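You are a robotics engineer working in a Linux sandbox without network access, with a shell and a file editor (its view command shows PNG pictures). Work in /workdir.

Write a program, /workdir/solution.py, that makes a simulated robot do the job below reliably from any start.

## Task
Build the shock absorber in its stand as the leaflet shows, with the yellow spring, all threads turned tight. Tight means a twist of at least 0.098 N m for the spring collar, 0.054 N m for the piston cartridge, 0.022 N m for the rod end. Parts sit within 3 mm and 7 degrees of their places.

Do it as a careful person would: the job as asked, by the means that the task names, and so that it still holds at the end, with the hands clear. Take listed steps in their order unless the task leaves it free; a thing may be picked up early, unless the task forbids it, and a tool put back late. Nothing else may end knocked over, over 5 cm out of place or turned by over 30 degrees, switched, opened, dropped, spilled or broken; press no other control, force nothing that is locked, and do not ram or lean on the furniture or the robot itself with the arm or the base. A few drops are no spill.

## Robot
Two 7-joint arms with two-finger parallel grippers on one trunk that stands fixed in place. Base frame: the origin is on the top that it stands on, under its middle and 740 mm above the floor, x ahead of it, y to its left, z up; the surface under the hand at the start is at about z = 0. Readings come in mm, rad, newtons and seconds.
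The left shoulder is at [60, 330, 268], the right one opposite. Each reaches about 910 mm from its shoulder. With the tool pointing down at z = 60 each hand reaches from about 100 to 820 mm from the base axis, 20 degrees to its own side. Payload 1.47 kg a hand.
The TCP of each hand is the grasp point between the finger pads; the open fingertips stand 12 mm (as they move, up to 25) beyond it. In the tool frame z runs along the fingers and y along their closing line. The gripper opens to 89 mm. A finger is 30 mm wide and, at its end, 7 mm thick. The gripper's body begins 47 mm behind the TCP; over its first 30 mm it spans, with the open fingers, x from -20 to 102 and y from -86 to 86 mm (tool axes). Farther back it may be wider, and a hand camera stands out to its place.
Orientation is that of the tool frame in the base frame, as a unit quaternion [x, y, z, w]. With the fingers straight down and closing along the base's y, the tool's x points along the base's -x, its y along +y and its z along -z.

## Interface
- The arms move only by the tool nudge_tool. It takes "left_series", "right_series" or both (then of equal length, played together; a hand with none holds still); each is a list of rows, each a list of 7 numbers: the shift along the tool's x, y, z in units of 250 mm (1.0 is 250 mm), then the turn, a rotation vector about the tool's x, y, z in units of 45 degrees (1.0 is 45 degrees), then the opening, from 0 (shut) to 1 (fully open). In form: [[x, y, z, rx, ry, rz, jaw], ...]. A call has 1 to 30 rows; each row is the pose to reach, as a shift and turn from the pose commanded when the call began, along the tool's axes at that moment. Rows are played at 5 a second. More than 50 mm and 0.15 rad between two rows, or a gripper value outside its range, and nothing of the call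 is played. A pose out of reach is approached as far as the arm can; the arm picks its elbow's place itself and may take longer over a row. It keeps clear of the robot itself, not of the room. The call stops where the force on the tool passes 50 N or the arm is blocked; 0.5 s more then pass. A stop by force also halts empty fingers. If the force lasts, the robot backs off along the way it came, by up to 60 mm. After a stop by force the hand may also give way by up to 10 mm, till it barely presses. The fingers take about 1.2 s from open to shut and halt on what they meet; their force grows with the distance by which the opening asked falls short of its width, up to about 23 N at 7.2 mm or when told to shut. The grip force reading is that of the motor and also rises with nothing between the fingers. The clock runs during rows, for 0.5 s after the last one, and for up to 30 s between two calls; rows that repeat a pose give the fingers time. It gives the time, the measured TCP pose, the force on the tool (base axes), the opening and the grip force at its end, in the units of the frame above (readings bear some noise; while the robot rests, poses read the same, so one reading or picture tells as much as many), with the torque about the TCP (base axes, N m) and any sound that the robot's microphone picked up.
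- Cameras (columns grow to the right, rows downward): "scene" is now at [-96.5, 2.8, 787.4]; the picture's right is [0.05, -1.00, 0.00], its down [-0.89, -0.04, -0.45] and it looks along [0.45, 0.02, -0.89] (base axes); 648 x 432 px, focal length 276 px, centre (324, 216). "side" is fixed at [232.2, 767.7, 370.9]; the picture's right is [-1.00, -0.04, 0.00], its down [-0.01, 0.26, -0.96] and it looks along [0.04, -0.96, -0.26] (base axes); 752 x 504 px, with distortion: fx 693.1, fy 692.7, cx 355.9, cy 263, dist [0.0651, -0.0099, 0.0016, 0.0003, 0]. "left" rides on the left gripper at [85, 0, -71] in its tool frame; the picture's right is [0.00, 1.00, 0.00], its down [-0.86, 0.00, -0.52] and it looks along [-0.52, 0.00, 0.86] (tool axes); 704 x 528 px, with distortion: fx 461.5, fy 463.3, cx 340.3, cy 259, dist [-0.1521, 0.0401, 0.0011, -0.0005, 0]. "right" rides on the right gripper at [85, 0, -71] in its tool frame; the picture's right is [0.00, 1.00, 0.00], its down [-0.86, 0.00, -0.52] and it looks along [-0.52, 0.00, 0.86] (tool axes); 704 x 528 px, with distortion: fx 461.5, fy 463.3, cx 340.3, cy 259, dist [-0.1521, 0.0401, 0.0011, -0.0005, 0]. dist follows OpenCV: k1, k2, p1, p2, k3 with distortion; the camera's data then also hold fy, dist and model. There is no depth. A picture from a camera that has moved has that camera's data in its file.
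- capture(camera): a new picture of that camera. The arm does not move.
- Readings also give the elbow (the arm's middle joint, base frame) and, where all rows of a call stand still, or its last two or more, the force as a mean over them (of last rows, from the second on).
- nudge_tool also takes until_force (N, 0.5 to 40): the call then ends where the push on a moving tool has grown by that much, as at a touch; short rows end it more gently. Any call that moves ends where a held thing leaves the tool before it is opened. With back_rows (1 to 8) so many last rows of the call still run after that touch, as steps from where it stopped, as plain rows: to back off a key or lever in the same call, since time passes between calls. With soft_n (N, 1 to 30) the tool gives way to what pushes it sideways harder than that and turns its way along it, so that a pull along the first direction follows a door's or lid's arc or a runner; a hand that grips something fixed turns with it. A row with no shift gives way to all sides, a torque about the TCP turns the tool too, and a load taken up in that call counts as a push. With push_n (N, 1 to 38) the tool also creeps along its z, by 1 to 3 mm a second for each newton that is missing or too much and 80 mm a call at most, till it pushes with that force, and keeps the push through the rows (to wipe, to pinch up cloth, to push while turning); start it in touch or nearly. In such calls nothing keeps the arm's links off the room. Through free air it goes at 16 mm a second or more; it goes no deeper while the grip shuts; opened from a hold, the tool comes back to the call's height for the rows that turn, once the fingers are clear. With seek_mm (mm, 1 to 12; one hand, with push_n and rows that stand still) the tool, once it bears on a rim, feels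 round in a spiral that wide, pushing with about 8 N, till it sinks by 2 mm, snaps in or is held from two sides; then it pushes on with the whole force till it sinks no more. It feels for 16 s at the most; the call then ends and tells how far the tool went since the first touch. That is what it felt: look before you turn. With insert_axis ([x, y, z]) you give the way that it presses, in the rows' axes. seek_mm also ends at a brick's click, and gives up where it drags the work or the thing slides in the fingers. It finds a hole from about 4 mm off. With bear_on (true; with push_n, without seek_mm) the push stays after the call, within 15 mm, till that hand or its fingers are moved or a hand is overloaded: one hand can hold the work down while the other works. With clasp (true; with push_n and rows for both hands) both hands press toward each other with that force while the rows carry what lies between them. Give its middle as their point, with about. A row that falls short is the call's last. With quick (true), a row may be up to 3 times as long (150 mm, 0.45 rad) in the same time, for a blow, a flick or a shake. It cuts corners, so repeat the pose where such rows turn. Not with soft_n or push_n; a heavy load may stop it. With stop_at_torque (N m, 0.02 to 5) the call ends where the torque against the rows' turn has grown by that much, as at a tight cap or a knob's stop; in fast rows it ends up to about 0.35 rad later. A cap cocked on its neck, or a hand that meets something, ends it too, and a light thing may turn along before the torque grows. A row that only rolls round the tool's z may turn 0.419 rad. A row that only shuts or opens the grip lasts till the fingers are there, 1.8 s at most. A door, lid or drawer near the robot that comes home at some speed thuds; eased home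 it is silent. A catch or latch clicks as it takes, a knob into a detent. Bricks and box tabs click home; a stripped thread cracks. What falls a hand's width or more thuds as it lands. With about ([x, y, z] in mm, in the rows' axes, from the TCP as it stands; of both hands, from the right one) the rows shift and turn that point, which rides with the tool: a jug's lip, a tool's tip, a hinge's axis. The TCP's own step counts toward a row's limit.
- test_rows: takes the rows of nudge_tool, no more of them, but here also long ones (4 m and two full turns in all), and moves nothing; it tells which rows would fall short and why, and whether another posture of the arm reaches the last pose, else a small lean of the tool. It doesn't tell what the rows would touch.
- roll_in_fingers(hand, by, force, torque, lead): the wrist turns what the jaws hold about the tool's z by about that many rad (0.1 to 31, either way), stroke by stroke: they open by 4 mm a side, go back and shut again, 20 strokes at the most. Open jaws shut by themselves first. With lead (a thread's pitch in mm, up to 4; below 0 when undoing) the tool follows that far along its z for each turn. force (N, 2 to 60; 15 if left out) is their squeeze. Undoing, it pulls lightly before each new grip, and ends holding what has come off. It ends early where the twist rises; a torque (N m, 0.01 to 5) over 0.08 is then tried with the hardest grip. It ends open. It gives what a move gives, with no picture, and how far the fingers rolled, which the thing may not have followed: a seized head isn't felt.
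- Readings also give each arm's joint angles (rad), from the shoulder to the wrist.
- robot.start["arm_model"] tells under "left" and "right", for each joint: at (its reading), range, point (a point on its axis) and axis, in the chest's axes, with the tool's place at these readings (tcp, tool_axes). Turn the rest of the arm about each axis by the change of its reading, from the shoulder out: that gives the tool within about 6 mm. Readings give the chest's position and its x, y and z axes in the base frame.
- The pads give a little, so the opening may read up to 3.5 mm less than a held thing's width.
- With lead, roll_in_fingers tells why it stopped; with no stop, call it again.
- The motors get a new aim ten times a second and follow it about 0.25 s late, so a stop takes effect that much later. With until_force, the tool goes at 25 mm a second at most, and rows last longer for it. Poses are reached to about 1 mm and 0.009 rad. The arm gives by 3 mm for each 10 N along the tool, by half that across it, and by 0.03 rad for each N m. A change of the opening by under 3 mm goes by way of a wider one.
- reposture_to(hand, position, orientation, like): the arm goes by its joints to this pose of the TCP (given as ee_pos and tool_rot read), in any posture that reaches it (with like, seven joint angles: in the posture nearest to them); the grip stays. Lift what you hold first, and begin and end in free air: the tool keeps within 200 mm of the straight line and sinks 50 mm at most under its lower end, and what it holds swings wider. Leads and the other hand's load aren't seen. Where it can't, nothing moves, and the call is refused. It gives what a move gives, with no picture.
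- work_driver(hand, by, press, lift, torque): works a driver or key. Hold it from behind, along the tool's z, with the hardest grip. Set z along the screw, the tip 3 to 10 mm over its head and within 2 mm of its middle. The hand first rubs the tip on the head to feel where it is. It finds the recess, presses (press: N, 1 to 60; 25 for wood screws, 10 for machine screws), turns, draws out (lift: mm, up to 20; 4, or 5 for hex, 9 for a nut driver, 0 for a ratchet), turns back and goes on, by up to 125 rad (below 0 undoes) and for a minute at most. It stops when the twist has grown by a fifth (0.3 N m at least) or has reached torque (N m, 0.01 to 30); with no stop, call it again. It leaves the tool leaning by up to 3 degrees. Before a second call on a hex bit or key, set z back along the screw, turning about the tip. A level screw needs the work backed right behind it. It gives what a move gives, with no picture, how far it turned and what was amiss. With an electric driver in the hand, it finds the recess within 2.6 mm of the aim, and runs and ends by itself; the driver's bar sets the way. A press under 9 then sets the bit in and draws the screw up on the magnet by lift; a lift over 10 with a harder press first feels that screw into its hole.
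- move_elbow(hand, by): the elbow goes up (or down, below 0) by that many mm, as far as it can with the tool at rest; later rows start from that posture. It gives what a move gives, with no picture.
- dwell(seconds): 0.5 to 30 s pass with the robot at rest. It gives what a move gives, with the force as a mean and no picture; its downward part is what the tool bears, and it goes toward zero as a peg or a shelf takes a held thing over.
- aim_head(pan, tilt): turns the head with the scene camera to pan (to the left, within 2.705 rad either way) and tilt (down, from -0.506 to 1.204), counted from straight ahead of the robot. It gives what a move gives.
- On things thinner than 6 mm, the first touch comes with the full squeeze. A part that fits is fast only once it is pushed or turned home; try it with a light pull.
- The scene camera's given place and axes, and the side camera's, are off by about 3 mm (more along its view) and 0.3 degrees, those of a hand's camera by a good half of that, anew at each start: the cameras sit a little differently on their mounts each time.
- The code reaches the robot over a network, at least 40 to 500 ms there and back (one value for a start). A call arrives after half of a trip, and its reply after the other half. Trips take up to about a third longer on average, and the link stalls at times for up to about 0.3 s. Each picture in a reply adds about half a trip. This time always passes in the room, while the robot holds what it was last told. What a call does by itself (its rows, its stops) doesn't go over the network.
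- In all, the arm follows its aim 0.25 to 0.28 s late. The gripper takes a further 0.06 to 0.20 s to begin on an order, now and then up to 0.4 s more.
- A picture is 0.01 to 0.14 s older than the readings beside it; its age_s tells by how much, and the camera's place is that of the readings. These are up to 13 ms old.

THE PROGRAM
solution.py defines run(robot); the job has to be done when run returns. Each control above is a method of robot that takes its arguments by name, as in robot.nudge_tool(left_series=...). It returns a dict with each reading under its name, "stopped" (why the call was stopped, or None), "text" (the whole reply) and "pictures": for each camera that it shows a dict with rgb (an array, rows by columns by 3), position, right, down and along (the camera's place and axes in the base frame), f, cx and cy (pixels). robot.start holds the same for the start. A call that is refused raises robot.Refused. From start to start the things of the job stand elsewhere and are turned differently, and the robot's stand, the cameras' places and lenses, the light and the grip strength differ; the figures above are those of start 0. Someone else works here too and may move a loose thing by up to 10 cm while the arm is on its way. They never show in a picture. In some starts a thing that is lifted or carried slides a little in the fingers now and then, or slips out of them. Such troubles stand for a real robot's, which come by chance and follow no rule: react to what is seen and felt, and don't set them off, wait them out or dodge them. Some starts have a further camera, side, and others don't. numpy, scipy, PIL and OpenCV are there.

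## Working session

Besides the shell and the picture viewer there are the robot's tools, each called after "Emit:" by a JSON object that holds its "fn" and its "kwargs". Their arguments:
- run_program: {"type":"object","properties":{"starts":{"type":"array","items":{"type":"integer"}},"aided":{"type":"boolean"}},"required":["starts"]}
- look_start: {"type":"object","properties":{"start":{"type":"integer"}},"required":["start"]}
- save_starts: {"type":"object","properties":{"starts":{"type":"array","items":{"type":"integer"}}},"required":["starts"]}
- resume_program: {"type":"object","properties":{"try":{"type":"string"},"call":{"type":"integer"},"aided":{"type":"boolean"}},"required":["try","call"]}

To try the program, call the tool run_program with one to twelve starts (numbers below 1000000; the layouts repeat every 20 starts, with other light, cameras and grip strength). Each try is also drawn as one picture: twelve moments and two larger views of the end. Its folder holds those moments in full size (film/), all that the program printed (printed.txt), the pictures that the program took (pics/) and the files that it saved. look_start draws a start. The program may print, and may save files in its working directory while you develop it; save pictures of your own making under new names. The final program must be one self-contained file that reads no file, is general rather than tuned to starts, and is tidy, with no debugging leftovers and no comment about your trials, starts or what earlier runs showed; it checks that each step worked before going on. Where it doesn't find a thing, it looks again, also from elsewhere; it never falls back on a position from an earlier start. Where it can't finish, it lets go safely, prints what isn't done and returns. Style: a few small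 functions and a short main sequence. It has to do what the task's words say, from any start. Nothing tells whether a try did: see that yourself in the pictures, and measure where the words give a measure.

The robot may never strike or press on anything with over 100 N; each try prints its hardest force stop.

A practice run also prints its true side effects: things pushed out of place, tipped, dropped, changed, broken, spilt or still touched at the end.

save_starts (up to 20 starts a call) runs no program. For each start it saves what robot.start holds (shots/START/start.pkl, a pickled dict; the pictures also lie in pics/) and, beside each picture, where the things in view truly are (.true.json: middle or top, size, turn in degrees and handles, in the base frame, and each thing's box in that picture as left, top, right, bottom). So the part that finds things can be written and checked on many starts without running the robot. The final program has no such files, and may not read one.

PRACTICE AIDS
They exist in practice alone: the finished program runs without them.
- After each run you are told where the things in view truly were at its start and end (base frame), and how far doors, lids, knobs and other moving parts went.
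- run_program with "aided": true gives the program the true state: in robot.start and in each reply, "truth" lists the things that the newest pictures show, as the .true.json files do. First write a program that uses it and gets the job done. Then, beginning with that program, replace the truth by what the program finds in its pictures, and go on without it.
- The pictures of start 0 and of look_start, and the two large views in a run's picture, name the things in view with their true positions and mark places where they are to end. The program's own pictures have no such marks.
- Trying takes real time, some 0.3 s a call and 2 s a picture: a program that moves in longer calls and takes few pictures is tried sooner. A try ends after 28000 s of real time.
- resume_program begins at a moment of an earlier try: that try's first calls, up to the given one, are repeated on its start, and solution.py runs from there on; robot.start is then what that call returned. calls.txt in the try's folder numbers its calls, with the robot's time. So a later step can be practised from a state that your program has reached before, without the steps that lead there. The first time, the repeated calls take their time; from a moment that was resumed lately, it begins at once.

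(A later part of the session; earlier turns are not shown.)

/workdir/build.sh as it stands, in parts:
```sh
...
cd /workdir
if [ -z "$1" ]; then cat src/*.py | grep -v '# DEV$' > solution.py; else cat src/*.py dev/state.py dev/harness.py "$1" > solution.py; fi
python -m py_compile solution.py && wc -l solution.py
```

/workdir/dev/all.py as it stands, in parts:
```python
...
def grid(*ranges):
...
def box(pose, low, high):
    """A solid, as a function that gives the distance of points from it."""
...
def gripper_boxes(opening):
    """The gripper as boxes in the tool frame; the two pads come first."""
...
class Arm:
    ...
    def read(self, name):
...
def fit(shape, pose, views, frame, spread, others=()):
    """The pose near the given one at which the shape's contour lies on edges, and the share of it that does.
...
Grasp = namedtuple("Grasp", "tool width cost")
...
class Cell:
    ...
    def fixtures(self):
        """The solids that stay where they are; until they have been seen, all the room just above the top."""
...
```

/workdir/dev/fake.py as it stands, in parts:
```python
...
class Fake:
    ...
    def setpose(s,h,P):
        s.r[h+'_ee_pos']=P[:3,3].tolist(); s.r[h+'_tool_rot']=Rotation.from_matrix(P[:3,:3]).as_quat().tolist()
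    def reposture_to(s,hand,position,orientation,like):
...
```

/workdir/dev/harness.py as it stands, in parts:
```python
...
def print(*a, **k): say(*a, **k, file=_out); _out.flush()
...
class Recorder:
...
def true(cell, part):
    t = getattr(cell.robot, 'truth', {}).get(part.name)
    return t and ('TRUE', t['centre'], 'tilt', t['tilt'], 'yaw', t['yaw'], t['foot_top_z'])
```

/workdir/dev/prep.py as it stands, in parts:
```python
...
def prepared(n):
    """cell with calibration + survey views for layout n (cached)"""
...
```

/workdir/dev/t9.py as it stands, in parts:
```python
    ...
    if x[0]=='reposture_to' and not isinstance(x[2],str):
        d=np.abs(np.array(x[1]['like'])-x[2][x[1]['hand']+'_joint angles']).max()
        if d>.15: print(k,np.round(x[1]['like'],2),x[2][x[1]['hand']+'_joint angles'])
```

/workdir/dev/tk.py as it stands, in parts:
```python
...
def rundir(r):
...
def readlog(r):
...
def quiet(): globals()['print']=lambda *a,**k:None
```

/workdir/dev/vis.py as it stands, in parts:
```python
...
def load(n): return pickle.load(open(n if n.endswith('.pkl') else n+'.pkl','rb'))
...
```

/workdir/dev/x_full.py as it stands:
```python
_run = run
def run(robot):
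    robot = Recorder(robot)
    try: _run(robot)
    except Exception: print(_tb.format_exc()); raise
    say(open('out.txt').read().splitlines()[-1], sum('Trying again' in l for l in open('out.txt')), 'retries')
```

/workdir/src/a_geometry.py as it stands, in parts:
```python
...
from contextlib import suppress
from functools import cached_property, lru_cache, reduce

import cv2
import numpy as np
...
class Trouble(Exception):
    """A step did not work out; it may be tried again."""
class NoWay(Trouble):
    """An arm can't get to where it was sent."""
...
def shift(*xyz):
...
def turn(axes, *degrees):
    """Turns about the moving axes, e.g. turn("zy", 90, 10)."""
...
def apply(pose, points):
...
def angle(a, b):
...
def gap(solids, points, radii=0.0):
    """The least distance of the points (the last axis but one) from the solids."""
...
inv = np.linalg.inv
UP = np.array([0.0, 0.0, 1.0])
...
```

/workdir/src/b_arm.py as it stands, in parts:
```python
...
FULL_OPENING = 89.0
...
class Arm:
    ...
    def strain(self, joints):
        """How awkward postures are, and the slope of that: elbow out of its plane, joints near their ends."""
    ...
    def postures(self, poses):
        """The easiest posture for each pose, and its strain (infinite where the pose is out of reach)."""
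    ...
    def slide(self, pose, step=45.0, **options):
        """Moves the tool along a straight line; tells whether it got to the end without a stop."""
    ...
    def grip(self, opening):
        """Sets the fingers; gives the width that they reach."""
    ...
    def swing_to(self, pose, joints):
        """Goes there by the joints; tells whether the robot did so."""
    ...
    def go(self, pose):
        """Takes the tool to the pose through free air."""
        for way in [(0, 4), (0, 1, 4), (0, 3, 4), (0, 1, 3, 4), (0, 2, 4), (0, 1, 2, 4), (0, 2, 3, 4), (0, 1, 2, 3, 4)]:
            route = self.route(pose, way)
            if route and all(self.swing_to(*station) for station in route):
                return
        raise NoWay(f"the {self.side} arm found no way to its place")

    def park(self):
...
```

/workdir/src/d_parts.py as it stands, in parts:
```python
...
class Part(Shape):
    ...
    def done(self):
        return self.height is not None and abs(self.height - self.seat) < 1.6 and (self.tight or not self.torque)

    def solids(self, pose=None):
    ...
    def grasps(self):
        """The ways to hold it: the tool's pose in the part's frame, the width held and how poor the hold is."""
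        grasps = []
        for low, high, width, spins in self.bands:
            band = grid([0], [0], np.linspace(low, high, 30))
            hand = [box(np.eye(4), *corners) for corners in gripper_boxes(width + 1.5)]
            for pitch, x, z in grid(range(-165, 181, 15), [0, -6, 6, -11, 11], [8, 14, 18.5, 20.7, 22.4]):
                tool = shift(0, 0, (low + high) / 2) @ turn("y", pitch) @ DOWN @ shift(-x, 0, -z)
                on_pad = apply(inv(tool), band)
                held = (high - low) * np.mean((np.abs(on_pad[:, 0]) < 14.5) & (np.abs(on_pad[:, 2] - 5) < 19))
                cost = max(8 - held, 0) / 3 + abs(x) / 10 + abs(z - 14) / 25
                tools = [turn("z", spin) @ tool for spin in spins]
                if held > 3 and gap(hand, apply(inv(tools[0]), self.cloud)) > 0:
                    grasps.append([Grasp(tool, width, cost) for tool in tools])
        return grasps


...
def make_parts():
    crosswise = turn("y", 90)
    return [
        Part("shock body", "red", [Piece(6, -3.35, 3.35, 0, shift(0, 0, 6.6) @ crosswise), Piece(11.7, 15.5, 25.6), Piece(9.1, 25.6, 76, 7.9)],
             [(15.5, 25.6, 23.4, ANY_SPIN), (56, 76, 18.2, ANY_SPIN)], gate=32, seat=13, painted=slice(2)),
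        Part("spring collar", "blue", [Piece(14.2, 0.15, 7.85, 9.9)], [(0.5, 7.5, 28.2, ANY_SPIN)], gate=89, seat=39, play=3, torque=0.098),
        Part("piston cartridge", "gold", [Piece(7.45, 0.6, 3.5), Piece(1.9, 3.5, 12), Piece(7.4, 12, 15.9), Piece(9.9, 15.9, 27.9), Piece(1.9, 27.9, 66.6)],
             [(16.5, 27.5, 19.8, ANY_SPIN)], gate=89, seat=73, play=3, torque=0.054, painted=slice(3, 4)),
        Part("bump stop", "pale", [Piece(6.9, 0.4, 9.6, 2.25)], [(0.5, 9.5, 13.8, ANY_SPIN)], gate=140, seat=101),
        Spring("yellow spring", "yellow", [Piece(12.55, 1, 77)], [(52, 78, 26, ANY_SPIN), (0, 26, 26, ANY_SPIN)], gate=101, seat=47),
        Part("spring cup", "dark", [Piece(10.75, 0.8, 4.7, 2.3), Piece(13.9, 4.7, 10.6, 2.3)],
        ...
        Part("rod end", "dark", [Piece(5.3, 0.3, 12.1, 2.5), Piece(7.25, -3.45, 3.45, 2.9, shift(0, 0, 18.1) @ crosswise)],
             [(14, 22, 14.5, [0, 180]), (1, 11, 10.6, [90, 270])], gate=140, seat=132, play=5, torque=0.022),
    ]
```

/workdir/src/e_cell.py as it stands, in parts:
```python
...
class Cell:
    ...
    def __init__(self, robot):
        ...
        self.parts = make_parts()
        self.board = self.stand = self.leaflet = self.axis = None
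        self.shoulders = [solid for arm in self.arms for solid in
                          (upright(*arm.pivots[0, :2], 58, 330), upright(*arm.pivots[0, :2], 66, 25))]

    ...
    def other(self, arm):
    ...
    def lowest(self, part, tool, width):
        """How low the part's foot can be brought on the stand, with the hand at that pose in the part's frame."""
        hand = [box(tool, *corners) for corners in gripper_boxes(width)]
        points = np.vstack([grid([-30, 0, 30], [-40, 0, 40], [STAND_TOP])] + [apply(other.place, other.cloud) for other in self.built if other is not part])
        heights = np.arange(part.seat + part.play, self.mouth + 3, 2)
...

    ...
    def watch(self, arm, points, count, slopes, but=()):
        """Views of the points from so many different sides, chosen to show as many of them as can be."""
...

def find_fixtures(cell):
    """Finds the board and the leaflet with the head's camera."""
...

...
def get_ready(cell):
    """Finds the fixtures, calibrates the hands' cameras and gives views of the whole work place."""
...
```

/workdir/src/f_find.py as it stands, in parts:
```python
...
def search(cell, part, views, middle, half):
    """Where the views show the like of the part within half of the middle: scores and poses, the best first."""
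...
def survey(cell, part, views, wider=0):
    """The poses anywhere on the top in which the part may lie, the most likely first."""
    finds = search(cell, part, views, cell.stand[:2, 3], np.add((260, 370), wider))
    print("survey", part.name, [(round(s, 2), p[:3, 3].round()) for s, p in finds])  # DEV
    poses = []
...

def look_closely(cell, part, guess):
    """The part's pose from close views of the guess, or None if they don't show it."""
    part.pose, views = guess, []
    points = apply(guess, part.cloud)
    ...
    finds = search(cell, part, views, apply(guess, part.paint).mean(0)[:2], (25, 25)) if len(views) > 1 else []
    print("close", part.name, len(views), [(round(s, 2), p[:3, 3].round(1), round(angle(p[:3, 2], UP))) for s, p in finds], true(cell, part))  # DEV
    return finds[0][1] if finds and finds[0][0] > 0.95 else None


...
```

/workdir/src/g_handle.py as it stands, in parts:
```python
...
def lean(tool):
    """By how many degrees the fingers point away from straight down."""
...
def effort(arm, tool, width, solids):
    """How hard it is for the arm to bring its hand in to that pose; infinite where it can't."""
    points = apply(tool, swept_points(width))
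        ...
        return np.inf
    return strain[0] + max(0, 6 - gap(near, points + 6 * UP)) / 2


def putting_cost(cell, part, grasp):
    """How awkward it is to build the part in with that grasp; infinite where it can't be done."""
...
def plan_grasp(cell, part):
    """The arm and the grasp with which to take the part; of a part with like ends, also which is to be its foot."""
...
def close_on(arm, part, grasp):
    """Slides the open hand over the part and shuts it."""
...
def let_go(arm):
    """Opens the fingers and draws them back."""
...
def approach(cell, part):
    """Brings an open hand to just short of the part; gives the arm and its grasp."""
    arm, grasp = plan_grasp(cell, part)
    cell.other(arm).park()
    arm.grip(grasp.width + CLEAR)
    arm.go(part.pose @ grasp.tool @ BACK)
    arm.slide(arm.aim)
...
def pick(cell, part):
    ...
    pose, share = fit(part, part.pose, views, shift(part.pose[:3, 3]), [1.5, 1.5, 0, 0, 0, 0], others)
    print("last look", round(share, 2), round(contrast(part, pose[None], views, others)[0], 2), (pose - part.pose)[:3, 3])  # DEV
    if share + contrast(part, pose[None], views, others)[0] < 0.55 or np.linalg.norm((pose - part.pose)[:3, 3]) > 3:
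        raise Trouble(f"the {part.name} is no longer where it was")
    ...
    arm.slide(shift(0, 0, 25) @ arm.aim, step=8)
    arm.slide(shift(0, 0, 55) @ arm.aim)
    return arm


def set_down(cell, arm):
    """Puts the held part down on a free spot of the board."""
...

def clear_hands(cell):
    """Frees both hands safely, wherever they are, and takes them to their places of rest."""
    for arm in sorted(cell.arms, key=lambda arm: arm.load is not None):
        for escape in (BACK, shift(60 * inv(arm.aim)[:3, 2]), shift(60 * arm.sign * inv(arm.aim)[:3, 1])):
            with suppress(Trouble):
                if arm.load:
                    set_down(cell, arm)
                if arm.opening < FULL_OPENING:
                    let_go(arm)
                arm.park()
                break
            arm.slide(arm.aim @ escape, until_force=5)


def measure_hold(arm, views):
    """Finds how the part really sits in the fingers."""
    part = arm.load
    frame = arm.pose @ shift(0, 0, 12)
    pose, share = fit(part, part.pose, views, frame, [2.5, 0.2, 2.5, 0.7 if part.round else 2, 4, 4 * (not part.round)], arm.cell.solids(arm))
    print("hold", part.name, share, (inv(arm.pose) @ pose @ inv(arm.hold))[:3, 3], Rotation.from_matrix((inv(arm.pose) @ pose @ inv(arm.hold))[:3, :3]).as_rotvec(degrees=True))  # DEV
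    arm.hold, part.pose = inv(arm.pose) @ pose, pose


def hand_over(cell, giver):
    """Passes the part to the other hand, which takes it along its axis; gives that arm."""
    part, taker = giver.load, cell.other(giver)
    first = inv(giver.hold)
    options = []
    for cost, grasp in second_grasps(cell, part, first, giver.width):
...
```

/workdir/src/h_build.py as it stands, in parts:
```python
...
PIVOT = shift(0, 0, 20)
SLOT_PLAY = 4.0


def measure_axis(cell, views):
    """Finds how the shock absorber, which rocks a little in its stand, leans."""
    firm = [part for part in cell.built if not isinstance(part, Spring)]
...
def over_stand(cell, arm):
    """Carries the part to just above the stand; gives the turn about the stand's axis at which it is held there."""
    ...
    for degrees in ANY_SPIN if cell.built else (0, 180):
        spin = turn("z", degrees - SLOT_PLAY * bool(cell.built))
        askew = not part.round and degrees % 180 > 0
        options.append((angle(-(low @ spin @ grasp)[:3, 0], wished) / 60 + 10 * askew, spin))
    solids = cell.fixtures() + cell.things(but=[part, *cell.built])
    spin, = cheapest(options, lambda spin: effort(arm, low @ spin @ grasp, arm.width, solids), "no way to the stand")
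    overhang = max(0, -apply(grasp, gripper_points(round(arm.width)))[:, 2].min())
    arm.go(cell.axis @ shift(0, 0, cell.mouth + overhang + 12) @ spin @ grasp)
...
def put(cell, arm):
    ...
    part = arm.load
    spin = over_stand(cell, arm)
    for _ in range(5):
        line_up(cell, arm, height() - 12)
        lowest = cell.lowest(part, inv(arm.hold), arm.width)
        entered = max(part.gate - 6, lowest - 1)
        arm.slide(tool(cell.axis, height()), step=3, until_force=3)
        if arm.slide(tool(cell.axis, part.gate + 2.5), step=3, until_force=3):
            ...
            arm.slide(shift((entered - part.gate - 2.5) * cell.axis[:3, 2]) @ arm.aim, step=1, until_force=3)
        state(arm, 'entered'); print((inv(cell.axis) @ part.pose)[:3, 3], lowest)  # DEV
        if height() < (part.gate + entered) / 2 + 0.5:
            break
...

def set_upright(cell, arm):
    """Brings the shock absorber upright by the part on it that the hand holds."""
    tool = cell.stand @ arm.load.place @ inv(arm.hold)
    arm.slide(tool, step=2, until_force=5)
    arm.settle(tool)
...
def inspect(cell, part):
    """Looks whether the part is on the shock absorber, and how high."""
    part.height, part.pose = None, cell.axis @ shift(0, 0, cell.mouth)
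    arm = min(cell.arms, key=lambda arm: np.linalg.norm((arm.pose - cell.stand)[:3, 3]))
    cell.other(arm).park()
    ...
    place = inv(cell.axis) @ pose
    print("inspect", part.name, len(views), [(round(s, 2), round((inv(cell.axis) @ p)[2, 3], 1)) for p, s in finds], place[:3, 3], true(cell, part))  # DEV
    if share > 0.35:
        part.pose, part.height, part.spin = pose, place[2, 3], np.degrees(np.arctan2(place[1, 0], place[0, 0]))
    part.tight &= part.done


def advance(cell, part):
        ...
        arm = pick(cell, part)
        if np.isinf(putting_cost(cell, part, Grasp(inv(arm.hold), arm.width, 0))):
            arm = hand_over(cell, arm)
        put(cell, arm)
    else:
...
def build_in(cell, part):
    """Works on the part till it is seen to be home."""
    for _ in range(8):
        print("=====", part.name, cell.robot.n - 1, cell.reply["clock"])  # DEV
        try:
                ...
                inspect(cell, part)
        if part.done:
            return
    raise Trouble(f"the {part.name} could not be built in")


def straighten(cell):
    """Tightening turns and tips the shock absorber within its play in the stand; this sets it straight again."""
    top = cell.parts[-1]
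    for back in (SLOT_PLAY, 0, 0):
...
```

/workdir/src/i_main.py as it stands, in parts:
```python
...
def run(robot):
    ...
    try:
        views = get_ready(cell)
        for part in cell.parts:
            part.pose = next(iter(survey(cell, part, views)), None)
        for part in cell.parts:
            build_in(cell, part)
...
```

```bash
cd /workdir/dev; OMP_NUM_THREADS=1 python - <<'E'
from at import *
log=readlog('022_start0')
for k in range(321,330):
    n,kw,r=log[k]; print(k,n,r.get('clock'),r.get('right_ee_pos'),r.get('right_grip_width'),r.get('stopped'),[l for l in r['text'].split('\n') if not l.startswith(('left','right','clock','chest','head'))],[(t['centre'],t['tilt']) for t in r.get('truth') or [] if t['name']=='bump stop'])
# settle statistics
import collections
for run in ('022_start0','022_start1','022_start9'):
    out=open(rundir(run)+'/out.txt').read().splitlines()
    for i,l in enumerate(out):
        if ' above ' in l: print(run[-2:],out[i+1],'->',out[i+3],out[i+2].split(' F ')[1][:18],'STOP' if 'stopped' in out[i+2] else '')
E
```

```text
321 nudge_tool 788.0 [400.5, -275.6, 36.9] 28.1 None [] [([395.0, -274.0, 14.0], 0)]
322 nudge_tool 789.5 [400.5, -275.6, 36.9] 13.9 None [] [([395.0, -275.0, 15.0], 2)]
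323 nudge_tool 791.3 [400.9, -275.5, 62.6] 13.9 None [] [([395.0, -274.0, 40.0], 2)]
324 nudge_tool 792.6 [398.8, -274.4, 116.3] 13.9 None [] [([393.0, -273.0, 94.0], 2)]
325 reposture_to 796.0 [329.0, -134.7, 162.1] 0.1 stopped (right hand): the held thing left the tool; the commanded pose is now the measured one ['heard: thud', 'stopped (right hand): the held thing left the tool; the commanded pose is now the measured one'] [([373.0, -206.0, 17.0], 30)]
326 nudge_tool 797.6 [329.3, -135.1, 162.1] 13.6 None [] [([373.0, -206.0, 17.0], 30)]
327 nudge_tool 800.9 [328.1, -138.2, 225.4] 13.6 None [] [([373.0, -206.0, 17.0], 30)]
328 reposture_to 802.9 [340.0, -380.3, 400.0] 13.6 None [] [([373.0, -206.0, 17.0], 30)]
329 nudge_tool 805.1 [340.2, -380.0, 399.8] 88.4 None [] [([373.0, -206.0, 17.0], 30)]
t0 [ 0.38  0.59 34.93] -> [ 0.08 -0.21 25.63] 13.0 [-0.4, 0.4, -0.4]  
t0 [ 0.17  0.26 90.49] -> [-0.26  0.36 82.88] 42.0 [0.4, -0.3, 0.1] T 
t0 [ 0.46  0.03 91.93] -> [ 0.66 -1.24 89.12] 76.0 [-0.1, 0.6, -0.1]  STOP
t0 [-0.42 -0.93 91.21] -> [ 0.31 -0.99 82.21] 76.0 [-1.0, 0.0, -0.9]  
t0 [  0.08  -0.4  141.95] -> [  0.14   0.18 134.3 ] 101.0 [0.4, 0.1, -0.2] T 
t0 [ -0.08   0.3  103.46] -> [-0.51  0.39 95.65] 47.0 [-0.9, 0.1, -0.3]  
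t1 [-0.23  0.33 34.25] -> [ 0.27  0.13 25.65] 13.0 [0.4, -0.2, -0.2]  
t1 [-0.34 -0.09 90.61] -> [-0.49  0.27 82.5 ] 42.0 [0.2, -0.6, 0.4] T 
t1 [ 0.48 -0.01 91.74] -> [-0.9   0.08 83.64] 76.0 [0.1, 0.0, 0.5] T  
t1 [  0.05   0.4  142.35] -> [  0.71   0.5  133.84] 103.0 [0.6, 0.1, -0.6] T 
t1 [ -0.56   0.26 103.84] -> [-0.35  0.65 95.81] 47.0 [-0.7, -0.4, 0.1]  
t9 [ 0.04  0.34 35.42] -> [ 0.04  0.44 26.22] 13.0 [0.4, -0.1, -1.0]  
t9 [ 0.21 -0.12 91.94] -> [ 0.12  0.78 83.54] 42.0 [0.4, -0.4, -0.1]  
t9 [-0.1   0.18 91.98] -> [ 0.25  0.32 82.98] 76.0 [0.0, 0.6, -0.1] T 
t9 [  0.4   0.2 142.8] -> [  0.01  -0.92 134.09] 103.0 [0.0, 0.3, 0.0] T  
t9 [ -0.17   0.65 103.34] -> [ 0.57 -0.06 94.66] 47.0 [0.4, 0.0, -0.2] T 
```

```bash
cd /workdir; python - <<'E'
def sub(f,a,b,n=1):
    s=open(f).read(); assert a in s,(f,a); open(f,'w').write(s.replace(a,b) if n==0 else s.replace(a,b,n))
sub('src/d_parts.py','abs(self.height - self.seat) < 1.6 and (self.tight or not self.torque)','abs(self.height - self.seat) < (1.5 * self.tight if self.torque else 2.5)')
sub('src/d_parts.py','[8, 14, 18.5, 20.7, 22.4]','[8, 14, 18.5, 20.7, 22.4, 23.7]')
sub('src/d_parts.py','(np.abs(on_pad[:, 2] - 5) < 19))','(np.abs(on_pad[:, 2] - 5.3) < 19.3))')
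sub('src/d_parts.py','if held > 3 and','if held > 2.6 and')
sub('src/e_cell.py','''        self.board = self.stand = self.leaflet = self.axis = None
''','''        self.board = self.stand = self.leaflet = self.axis = None
        self.tried = []
''')
sub('src/e_cell.py','''def find_fixtures(cell):''','''def close_views(cell, points, slopes, but):
    """Three or more views of the points, by the nearer hand or else by both."""
    views = []
    for arm in sorted(cell.arms, key=lambda arm: np.linalg.norm(arm.pose[:3, 3] - points[0])):
        if len(views) < 3:
            cell.other(arm).park()
            arm.grip(FULL_OPENING)
            views += cell.watch(arm, points, 3, slopes, but)
    if len(views) < 2:
        raise NoWay("no hand can get near enough for a close look")
    return views


def find_fixtures(cell):''')
s=open('src/f_find.py').read()
a,b=s.index('    part.pose, views = guess, []'),s.index('    print("close"')
s=s[:a]+'''    part.pose, finds = guess, []
    with suppress(NoWay):
        views = close_views(cell, apply(guess, part.cloud), (35, 50, 65), but=[part])
        finds = search(cell, part, views, apply(guess, part.paint).mean(0)[:2], (25, 25))
'''+s[b:]
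s=s.replace('print("close", part.name, len(views), [(round(s, 2), p[:3, 3].round(1), round(angle(p[:3, 2], UP))) for s, p in finds], true(cell, part))','print("close", part.name, [(round(s, 2), p[:3, 3].round(1).tolist(), round(angle(p[:3, 2], UP))) for s, p in finds[:1]], [round(s, 2) for s, p in finds[1:]], true(cell, part))')
s=s.replace('[(round(s, 2), p[:3, 3].round()) for s, p in finds]','[(round(s, 2), p[:3, 3].round().tolist()) for s, p in finds]')
s=s.replace('''def look_closely(''','''def find_parts(cell, views):
    for part in cell.parts:
        part.pose = next(iter(survey(cell, part, views)), None)


def look_closely(''')
open('src/f_find.py','w').write(s)
sub('src/i_main.py','''        views = get_ready(cell)
        for part in cell.parts:
            part.pose = next(iter(survey(cell, part, views)), None)
''','''        find_parts(cell, get_ready(cell))
''')
sub('src/i_main.py','''    clear_hands(cell)
''','''    finally:
        clear_hands(cell)
''')
# go: give up on a pose that the robot keeps refusing
sub('src/b_arm.py','''        for way in [(0, 4), (0, 1, 4), (0, 3, 4), (0, 1, 3, 4), (0, 2, 4), (0, 1, 2, 4), (0, 2, 3, 4), (0, 1, 2, 3, 4)]:
            route = self.route(pose, way)
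            if route and all(self.swing_to(*station) for station in route):
                return
''','''        ways = [(0, 4), (0, 1, 4), (0, 3, 4), (0, 1, 3, 4), (0, 2, 4), (0, 1, 2, 4), (0, 2, 3, 4), (0, 1, 2, 3, 4)]
        for route in islice(filter(None, (self.route(pose, way) for way in ways)), 5):
            if all(self.swing_to(*station) for station in route):
                return
''')
sub('src/a_geometry.py','from functools import cached_property, lru_cache, reduce\n','from functools import cached_property, lru_cache, reduce\nfrom itertools import islice\n')
# tried poses
sub('src/g_handle.py','''    """How hard it is for the arm to bring its hand in to that pose; infinite where it can't."""''','''    """How hard it is for the arm to bring its hand in to that pose: more where that was tried, infinite where it can't."""''')
sub('src/g_handle.py','''    return strain[0] + max(0, 6 - gap(near, points + 6 * UP)) / 2
''','''    tried = sum(np.linalg.norm((tool - old)[:3, 3]) < 25 and np.linalg.norm((tool - old)[:3, :3]) < 0.9 for old in arm.cell.tried)
    return strain[0] + max(0, 6 - gap(near, points + 6 * UP)) / 2 + 0.7 * tried
''')
sub('src/g_handle.py','''    arm, grasp = plan_grasp(cell, part)
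    cell.other(arm).park()
''','''    arm, grasp = plan_grasp(cell, part)
    cell.tried.append(part.pose @ grasp.tool)
    cell.other(arm).park()
''')
sub('src/h_build.py','''    overhang = max(''','''    cell.tried.append(low @ spin @ grasp)
    overhang = max(''')
sub('src/h_build.py','''    for _ in range(8):
''','''    cell.tried.clear()
    for _ in range(8):
''')
s=open('src/g_handle.py').read()
a,b=s.index('def clear_hands'),s.index('def hand_over')
s=s[:a]+'''def clear_hands(cell):
    """Frees both hands safely, wherever they are, and takes them to their places of rest."""
    for arm in sorted(cell.arms, key=lambda arm: arm.load is not None):
        for escape in [(0, 0, 0), -60 * arm.aim[:3, 2], (0, 0, 60), (0, 60 * arm.sign, 0)]:
            with suppress(Trouble):
                arm.slide(shift(escape) @ arm.aim, until_force=5)
                if arm.load:
                    set_down(cell, arm)
                if arm.opening < FULL_OPENING:
                    let_go(arm)
                arm.park()
                break


def measure_hold(arm, views):
    """Finds how the part really sits in the fingers; it may have slid in them."""
    part, frame, others = arm.load, arm.pose @ shift(0, 0, 12), arm.cell.solids(arm)
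    slack = np.array([2.5, 0.2, 2.5, 0.7 if part.round else 2, 4, 4 * (not part.round)])
    slid = [fit(part, frame @ turn("y", pitch) @ inv(frame) @ part.pose, views, frame, slack * [2, 1, 2, 1, 1.5, 1], others)[0] for pitch in (-12, 0, 12)]
    trials = [fit(part, pose, views, frame, slack, others) for pose in [part.pose, *slid]]
    pose, share = trials[np.argmax([share - 0.03 * (index > 0) for index, (_, share) in enumerate(trials)])]
    print("hold", part.name, len(views), [round(t[1], 2) for t in trials], (inv(arm.pose) @ pose @ inv(arm.hold))[:3, 3], Rotation.from_matrix((inv(arm.pose) @ pose @ inv(arm.hold))[:3, :3]).as_rotvec(degrees=True))  # DEV
    if share < 0.2:
        raise Trouble(f"the {part.name} does not sit in the fingers as it should")
    arm.hold, part.pose = inv(arm.pose) @ pose, pose


'''+s[b:]
open('src/g_handle.py','w').write(s)
sub('src/h_build.py','SLOT_PLAY = 4.0','SLOT_PLAY = 3.5')
sub('src/h_build.py','''        spin = turn("z", degrees - SLOT_PLAY * bool(cell.built))
        askew = not part.round and degrees % 180 > 0
''','''        spin, askew = turn("z", degrees), not part.round and degrees % 180 > 0
''')
sub('src/h_build.py','''def set_upright(cell, arm):
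    """Brings the shock absorber upright by the part on it that the hand holds."""
    tool = cell.stand @ arm.load.place @ inv(arm.hold)
''','''def set_upright(cell, arm, aside=0.0):
    """Brings the shock absorber upright by the part on it that the hand holds."""
    tool = cell.stand @ shift(0, aside, 0) @ arm.load.place @ inv(arm.hold)
''')
s=open('src/h_build.py').read()
a,b=s.index('    arm = min(cell.arms, key=lambda arm: np.linalg.norm((arm.pose - cell.stand)'),s.index('    measure_axis(cell, views)\n    others, finds')
s=s[:a]+'''    views = close_views(cell, apply(cell.axis @ shift(0, 0, part.seat), part.cloud), (20, 35), but=[part, *cell.built])
    part.pose = None
'''+s[b:]
s=s.replace('''    part.tight &= part.done
''','''    if part.done:
        part.height = part.seat
    else:
        part.tight = False
''')
s=s.replace('''[(round(s, 2), round((inv(cell.axis) @ p)[2, 3], 1)) for p, s in finds], place''','''[(round(s, 2), round((inv(cell.axis) @ p)[2, 3], 1)) for p, s in sorted(finds, key=lambda f: -f[1])[:4]], place''')
a=s.index('    top = cell.parts[-1]')
s=s[:a]+'''    top, aside = cell.parts[-1], 0.0
    for back in (SLOT_PLAY, 0, 0, 0, 0):
        print("===== straighten", cell.robot.n - 1, cell.reply["clock"], top.spin, aside)  # DEV
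        cell.tried.clear()
        arm, grasp = approach(cell, top)
        close_on(arm, top, grasp)
        top.spin += back
        set_upright(cell, arm, aside)
        let_go(arm)
        inspect(cell, top)
        if not top.done:
            build_in(cell, top)
        tipped = (inv(cell.stand) @ top.pose)[1, 3]
        if abs(tipped) < 2:
            return
        aside -= 0.6 * np.sign(tipped)
'''
open('src/h_build.py','w').write(s)
sub('dev/harness.py','''    return t and ('TRUE', t['centre'], 'tilt', t['tilt'], 'yaw', t['yaw'], t['foot_top_z'])''','''    return t and f"TRUE {np.int32(t['centre']).tolist()} tilt {t['tilt']} yaw {t['yaw']:.0f}"''')
open('dev/x_full.py','w').write('''_run = run
def run(robot):
    import resource
    robot = Recorder(robot)
    try: _run(robot)
    except Exception: print(_tb.format_exc()); raise
    u = resource.getrusage(0)
    say(open('out.txt').read().splitlines()[-1], sum('Trying again' in l for l in open('out.txt')), 'retries', u.ru_maxrss // 1024, 'MB', round(u.ru_utime), 's')
''')
E
cat > dev/t_plan.py <<'E'
# planner check on odd poses (dropped parts) with the kinematic model
from prep import *
import resource
quiet()
cell,vs,th=prepared(int(sys.argv[1]))
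for arm in cell.arms:
    j,_=arm.postures(arm.rest); cell.reply[arm.side+'_joint angles']=j[0]; cell.reply[arm.side+'_ee_pos']=arm.rest[:3,3]; cell.reply[arm.side+'_tool_rot']=Rotation.from_matrix(arm.rest[:3,:3]).as_quat(); arm.aim=arm.rest
for part in cell.parts:
    out=[]
    for tilt,yaw,spin in [(0,0,0),(180,0,0),(90,0,90),(90,90,90),(90,180,90),(90,270,90)]:
        P=turn('zyz',yaw,tilt,spin if part.name!='rod end' else 0); part.pose=shift(cell.board[0,3]+20,cell.board[1,3]+60,9.2-apply(P,part.cloud)[:,2].min())@P
        t0=time.time()
        try:
            arm,g=plan_grasp(cell,part); ho=np.isinf(putting_cost(cell,part,g)); s=f"{arm.side[0]} p{lean(g.tool):.0f} l{lean(part.pose@g.tool):.0f} w{g.width:.0f} c{g.cost:.1f}{' HO' if ho else ''}"
        except Trouble as e: s='NONE'
        out.append(f'{s:22s}{time.time()-t0:3.0f}s')
    print(f'{part.name[-9:]:9s}',' | '.join(out),flush=True); part.height=part.seat; part.pose=cell.stand@part.place
print(resource.getrusage(0).ru_maxrss//1024,'MB')
E
cd dev; OMP_NUM_THREADS=1 timeout 550 python t_plan.py 7
```

```text
hock body l p0 l0 w23 c0.0        2s | l p180 l0 w23 c0.0 HO   0s | l p90 l0 w23 c0.0 HO    2s | l p60 l30 w18 c0.3      2s | NONE                   11s | NONE                   10s
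ng collar l p0 l0 w28 c1.1        2s | l p0 l0 w28 c1.1        1s | l p60 l30 w28 c0.7      2s | l p60 l30 w28 c0.7      3s | l p60 l33 w28 c1.3      9s | l p30 l61 w28 c1.7      8s
cartridge l p0 l0 w20 c0.0        1s | l p150 l30 w20 c2.0 HO250s | l p60 l30 w20 c0.6      1s | l p60 l30 w20 c0.6      1s | NONE                    7s | NONE                    7s
bump stop l p0 l0 w14 c1.4        2s | l p0 l0 w14 c1.4        2s | l p60 l30 w14 c1.6     19s | l p30 l60 w14 c2.4     16s | NONE                   21s | l p30 l60 w14 c2.4     13s
ow spring l p0 l0 w26 c0.0        2s | l p0 l0 w26 c0.0        1s | l p90 l0 w26 c0.0 HO    3s | l p60 l30 w26 c0.3      2s | NONE                   43s | NONE                   39s
pring cup l p0 l0 w28 c1.0        1s | l p180 l0 w22 c2.1 HO  16s | l p60 l30 w28 c0.9      1s | l p60 l30 w28 c0.9      0s | NONE                   10s | NONE                   11s
rod end   l p0 l0 w14 c0.8        1s | l p180 l0 w11 c1.7 HO   4s | l p60 l30 w14 c2.2 HO   4s | l p60 l30 w14 c2.2 HO   5s | NONE                    2s | NONE                    2s
195 MB
```

```bash
cd /workdir; python - <<'E'
def sub(f,a,b,n=1):
    s=open(f).read(); assert a in s,(f,a); open(f,'w').write(s.replace(a,b) if n==0 else s.replace(a,b,n))
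sub('src/e_cell.py','''        hand = [box(tool, *corners) for corners in gripper_boxes(width)]
''','''        tool = turn("z", np.degrees(np.arctan2(tool[0, 1], tool[1, 1]))) @ tool
        hand = [box(tool, *corners) for corners in gripper_boxes(width)]
''')
sub('src/h_build.py','''        if np.isinf(putting_cost(cell, part, Grasp(inv(arm.hold), arm.width, 0))):
            arm = hand_over(cell, arm)
''','')
sub('src/g_handle.py','''    arm.slide(shift(0, 0, 55) @ arm.aim)
    return arm
''','''    arm.slide(shift(0, 0, 55) @ arm.aim)
    return arm if np.isfinite(putting_cost(cell, part, grasp)) else hand_over(cell, arm)
''')
sub('src/h_build.py','''        lowest = cell.lowest(part, inv(arm.hold), arm.width)
        entered = max(part.gate - 6, lowest - 1)
''','')
sub('src/h_build.py','''    spin = over_stand(cell, arm)
''','''    spin, entered = over_stand(cell, arm), max(part.gate - 6, part.seat + part.play - 1)
''')
sub('src/h_build.py',"[:3, 3], lowest)  # DEV\n        if height","[:3, 3])  # DEV\n        if height")
E
cat > dev/t_plan2.py <<'E'
# plans for the real layouts
from prep import *
quiet()
for n in map(int,sys.argv[1:]):
    cell,vs,th=prepared(n)
    for arm in cell.arms:
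        j,_=arm.postures(arm.rest); cell.reply[arm.side+'_joint angles']=j[0]; cell.reply[arm.side+'_ee_pos']=arm.rest[:3,3]; cell.reply[arm.side+'_tool_rot']=Rotation.from_matrix(arm.rest[:3,:3]).as_quat(); arm.aim=arm.rest
    f=f'/tmp/poses{n}.pkl'
    if not os.path.exists(f):
        for part in cell.parts:
            fs=search(cell,part,vs,th[part.name]['centre'][:2],(25,25)); fs=[x for x in fs if len(part.pieces)==1 or abs(angle(x[1][:3,2],UP)-th[part.name]['tilt'])<30] or fs; part.pose=fs[0][1]
        pickle.dump([p.pose for p in cell.parts],open(f,'wb'))
    for p,P in zip(cell.parts,pickle.load(open(f,'rb'))): p.pose=P
    out=[]
    for part in cell.parts:
        try:
            arm,g=plan_grasp(cell,part); ho=np.isinf(putting_cost(cell,part,g)); o=inv(g.tool)@[0,0,np.mean([b[:2] for b in part.bands if b[2]==g.width][0]),1]
            s=f"{arm.side[0]} p{lean(g.tool):.0f} l{lean(part.pose@g.tool):.0f} x{o[0]:.0f} z{o[2]:.0f}{' HO' if ho else ''}"
            if not ho:
                arm.load,arm.hold,arm.width=part,inv(g.tool),g.width; arm.go=lambda p:None; arm.slide=lambda p:None
                try: sp=over_stand(cell,arm); s+='' if part.round or abs(sp[0,0])>.99 else ' ASKEW'
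                except Trouble: s+=' NOPUT'
                arm.load=None
        except Trouble as e: s='NONE'
        out.append(f'{s:21s}'); part.height=part.seat; part.pose=cell.stand@part.place; cell.tried.clear()
    print(f'{n:2d}','|'.join(out),flush=True)
E
cd dev; (OMP_NUM_THREADS=1 timeout 560 python t_plan2.py 3 4 0 1 2 5 6 7 8 9 > /tmp/f1.txt 2>&1 &  OMP_NUM_THREADS=1 timeout 560 python t_plan2.py 10 14 11 13 15 16 17 18 19 > /tmp/f2.txt 2>&1; wait); cat /tmp/f1.txt /tmp/f2.txt
```

```text
 3 l p180 l0 x-0 z14 HO |l p15 l26 x0 z22     |r p0 l0 x-0 z14      |r p60 l32 x11 z21    |r p0 l0 x0 z14       |l p0 l0 x-0 z21      |l p60 l38 x11 z24    
 4 r p180 l0 x0 z14 HO  |r p0 l0 x0 z22       |r p0 l0 x0 z14       |r p0 l0 x-0 z21      |l p0 l0 x0 z14       |l p0 l0 x-0 z18      |NONE                 
 0 l p180 l0 x0 z14 HO  |l p0 l0 x0 z22       |r p0 l0 x0 z14       |r p0 l0 x-6 z21      |l p0 l0 x-0 z14      |r p15 l23 x0 z22     |l p0 l0 x0 z18       
 1 r p180 l0 x0 z14 HO  |l p0 l0 x0 z22       |r p0 l0 x-0 z14      |l p0 l0 x0 z22       |r p60 l31 x0 z22     |l p30 l21 x0 z21     |r p0 l0 x-0 z21      
 2 r p180 l0 x0 z14 HO  |l p0 l0 x0 z22       |l p0 l0 x-0 z14      |r p0 l0 x-0 z21      |r p0 l0 x0 z14       |l p0 l0 x0 z21       |r p0 l0 x-6 z18      
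 5 r p180 l0 x0 z14 HO  |l p0 l0 x-0 z22      |r p0 l0 x0 z14       |l p0 l0 x0 z22       |l p0 l0 x-0 z14      |r p0 l0 x0 z18       |l p0 l0 x0 z18       
 6 l p180 l0 x0 z14 HO  |l p0 l0 x-0 z22      |l p0 l0 x-0 z14      |l p0 l0 x-0 z21      |r p0 l0 x-0 z14      |r p15 l2 x0 z21      |l p0 l0 x0 z14       
 7 l p180 l0 x0 z14 HO  |l p0 l0 x0 z22       |r p0 l0 x-0 z14      |l p0 l0 x-0 z22      |r p0 l0 x0 z14       |r p0 l0 x-6 z18      |l p0 l0 x0 z14       
 8 l p180 l0 x-0 z14 HO |l p15 l24 x0 z22     |r p0 l0 x0 z14       |l p0 l0 x11 z21      |r p60 l31 x-0 z21    |r p0 l0 x-0 z18      |l p0 l0 x0 z14       
 9 r p180 l0 x0 z14 HO  |l p0 l27 x0 z22      |l p0 l0 x0 z14       |r p0 l0 x-0 z21      |l p0 l0 x0 z14       |r p0 l0 x11 z18      |l p0 l0 x0 z18       
10 l p180 l0 x0 z14 HO  |r p0 l0 x-0 z22      |r p0 l0 x-0 z14      |r p0 l0 x0 z21       |l p90 l6 x52 z18 HO  |r p15 l23 x0 z22     |NONE                 
14 l p180 l0 x0 z14 HO  |r p0 l0 x0 z22       |l p0 l0 x0 z14       |l p0 l0 x-0 z22      |r p0 l0 x0 z14       |r p15 l15 x0 z22     |NONE                 
11 l p180 l0 x0 z14 HO  |r p15 l15 x6 z24     |l p15 l15 x-6 z14    |l p0 l0 x-0 z21      |r p60 l31 x0 z22     |r p0 l0 x-0 z18      |l p0 l0 x0 z18       
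13 l p180 l0 x0 z14 HO  |r p15 l10 x-11 z24   |l p0 l0 x0 z14       |r p0 l0 x11 z21      |l p0 l0 x-0 z14      |l p0 l0 x-0 z21      |r p0 l0 x0 z14       
15 l p180 l0 x0 z14 HO  |l p0 l0 x0 z22       |r p0 l0 x0 z14       |r p0 l0 x-0 z21      |r p0 l0 x0 z14       |r p15 l21 x0 z21     |l p0 l0 x0 z14       
16 l p180 l0 x0 z14 HO  |r p15 l13 x0 z24     |r p0 l0 x0 z14       |r p15 l15 x6 z24     |l p0 l0 x-0 z14      |r p0 l0 x-0 z21      |l p0 l12 x0 z18      
17 r p180 l0 x0 z14 HO  |r p0 l0 x0 z22       |l p0 l0 x0 z14       |r p15 l15 x11 z22    |r p15 l15 x0 z14     |l p15 l19 x0 z21     |l p0 l0 x0 z18       
18 r p180 l0 x0 z14 HO  |l p0 l0 x0 z22       |r p0 l0 x0 z14       |l p0 l0 x-0 z21      |r p0 l0 x0 z14       |r p0 l0 x-0 z18      |l p0 l0 x0 z14       
19 l p180 l0 x0 z14 HO  |r p0 l0 x0 z22       |r p0 l0 x0 z14       |l p0 l35 x11 z21     |l p0 l0 x0 z14       |l p0 l0 x-0 z18      |r p0 l0 x0 z18       
```

```bash
cd /workdir; python - <<'E'
def sub(f,a,b,n=1):
    s=open(f).read(); assert a in s,(f,a); open(f,'w').write(s.replace(a,b) if n==0 else s.replace(a,b,n))
sub('src/d_parts.py','[(14, 22, 14.5, [0, 180]), (1, 11, 10.6, [90, 270])]','[(14, 22, 14.5, [0, 180]), (1, 11, 10.6, [90, 270]), (1, 11, 10.6, [0, 180])]')
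sub('src/d_parts.py','''            for pitch, x, z in grid(range(-165, 181, 15), [0, -6, 6, -11, 11], [8, 14, 18.5, 20.7, 22.4, 23.7]):
''','''            for pitch, x, z in [*grid(range(-165, 181, 15), [0, -6, 6, -11, 11], [8, 14, 18.5, 20.7, 22.4]), (180, 0, 23.7)]:
''')
sub('src/f_find.py','''    return finds[0][1] if finds and finds[0][0] > 0.95 else None
''','''    if not finds or finds[0][0] < 0.95:
        return None
    pose = finds[0][1]
    return shift(0, 0, np.clip(-gap(cell.fixtures(), apply(pose, part.cloud)), 0, 1)) @ pose
''')
sub('dev/t_plan2.py',"p.pose=P\n","p.pose=shift(0,0,np.clip(-gap(cell.fixtures(),apply(P,p.cloud)),0,1))@P\n")
sub('dev/t_plan2.py',"            if not ho:\n","""            if ho:
                arm.load,arm.hold,arm.width=part,inv(g.tool),g.width
                class Got(Exception): pass
                def go(p): raise Got(p)
                arm.go=go
                try: hand_over(cell,arm)
                except Got as e:
                    tb=e.__traceback__.tb_next; L=tb.tb_frame.f_locals; s+=f" >w{L['grasp'].width:.0f} z{inv(L['grasp'].tool)[2,3]:.0f} l{lean(e.args[0]):.0f},{lean(L['pose']@L['grasp'].tool):.0f}"
                except Trouble: s+=' NOHO'
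                arm.load=None
            else:
""")
E
cd dev; (OMP_NUM_THREADS=1 timeout 560 python t_plan2.py 3 4 11 13 > /tmp/f1.txt 2>&1 &  OMP_NUM_THREADS=1 timeout 560 python t_plan2.py 10 14 16 > /tmp/f2.txt 2>&1; wait); cat /tmp/f1.txt /tmp/f2.txt
```

```text
 3 l p180 l0 x-0 z14 HO >w18 z80 l90,90|l p15 l26 x-0 z22    |r p0 l0 x-0 z14      |r p60 l32 x11 z21    |r p0 l0 x0 z14       |l p0 l0 x-0 z21      |NONE                 
 4 r p180 l0 x0 z14 HO >w18 z80 l90,90|r p0 l0 x0 z22       |r p0 l0 x0 z14       |r p0 l0 x-0 z21      |l p0 l0 x0 z14       |l p0 l0 x-0 z18      |NONE                 
11 l p180 l0 x0 z14 HO >w18 z80 l90,90|l p15 l15 x11 z22    |l p15 l15 x-6 z14    |l p0 l0 x-0 z21      |r p60 l31 x0 z22     |r p0 l0 x-0 z18      |l p0 l0 x0 z18       
13 l p180 l0 x0 z14 HO >w18 z80 l90,90|r p15 l10 x-11 z22   |l p0 l0 x0 z14       |r p0 l0 x11 z21      |l p0 l0 x-0 z14      |l p0 l0 x-0 z21      |r p0 l0 x0 z14       
Traceback (most recent call last):
  File "/workdir/dev/t_plan2.py", line 24, in <module>
    try: hand_over(cell,arm)
         ~~~~~~~~~^^^^^^^^^^
  File "/workdir/dev/all.py", line 1300, in hand_over
    pose, grasp = cheapest(options, further_cost, f"no way to hand the {part.name} over")
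                  ~~~~~~~~^^^^^^^^^^^^^^^^^^^^^^^^^^^^^^^^^^^^^^^^^^^^^^^^^^^^^^^^^^^^^^^
  File "/workdir/dev/all.py", line 1106, in cheapest
    cost += further_cost(*details)
            ~~~~~~~~~~~~^^^^^^^^^^
  File "/workdir/dev/all.py", line 1298, in further_cost
    return effort(giver, pose @ first, giver.width, cell.fixtures()) + effort(taker, pose @ grasp.tool, grasp.width, cell.fixtures())
                                                                       ~~~~~~^^^^^^^^^^^^^^^^^^^^^^^^^^^^^^^^^^^^^^^^^^^^^^^^^^^^^^^^
  File "/workdir/dev/all.py", line 1130, in effort
    if gap(near, points[:200]) < 0.7 or gap(near, points) < 0.7:
       ~~~^^^^^^^^^^^^^^^^^^^^
  File "/workdir/dev/all.py", line 103, in gap
    return np.min([(solid(points) - radii).min(-1) for solid in solids], axis=0)
           ~~~~~~^^^^^^^^^^^^^^^^^^^^^^^^^^^^^^^^^^^^^^^^^^^^^^^^^^^^^^^^^^^^^^^
ValueError: zero-size array to reduction operation minimum which has no identity
```

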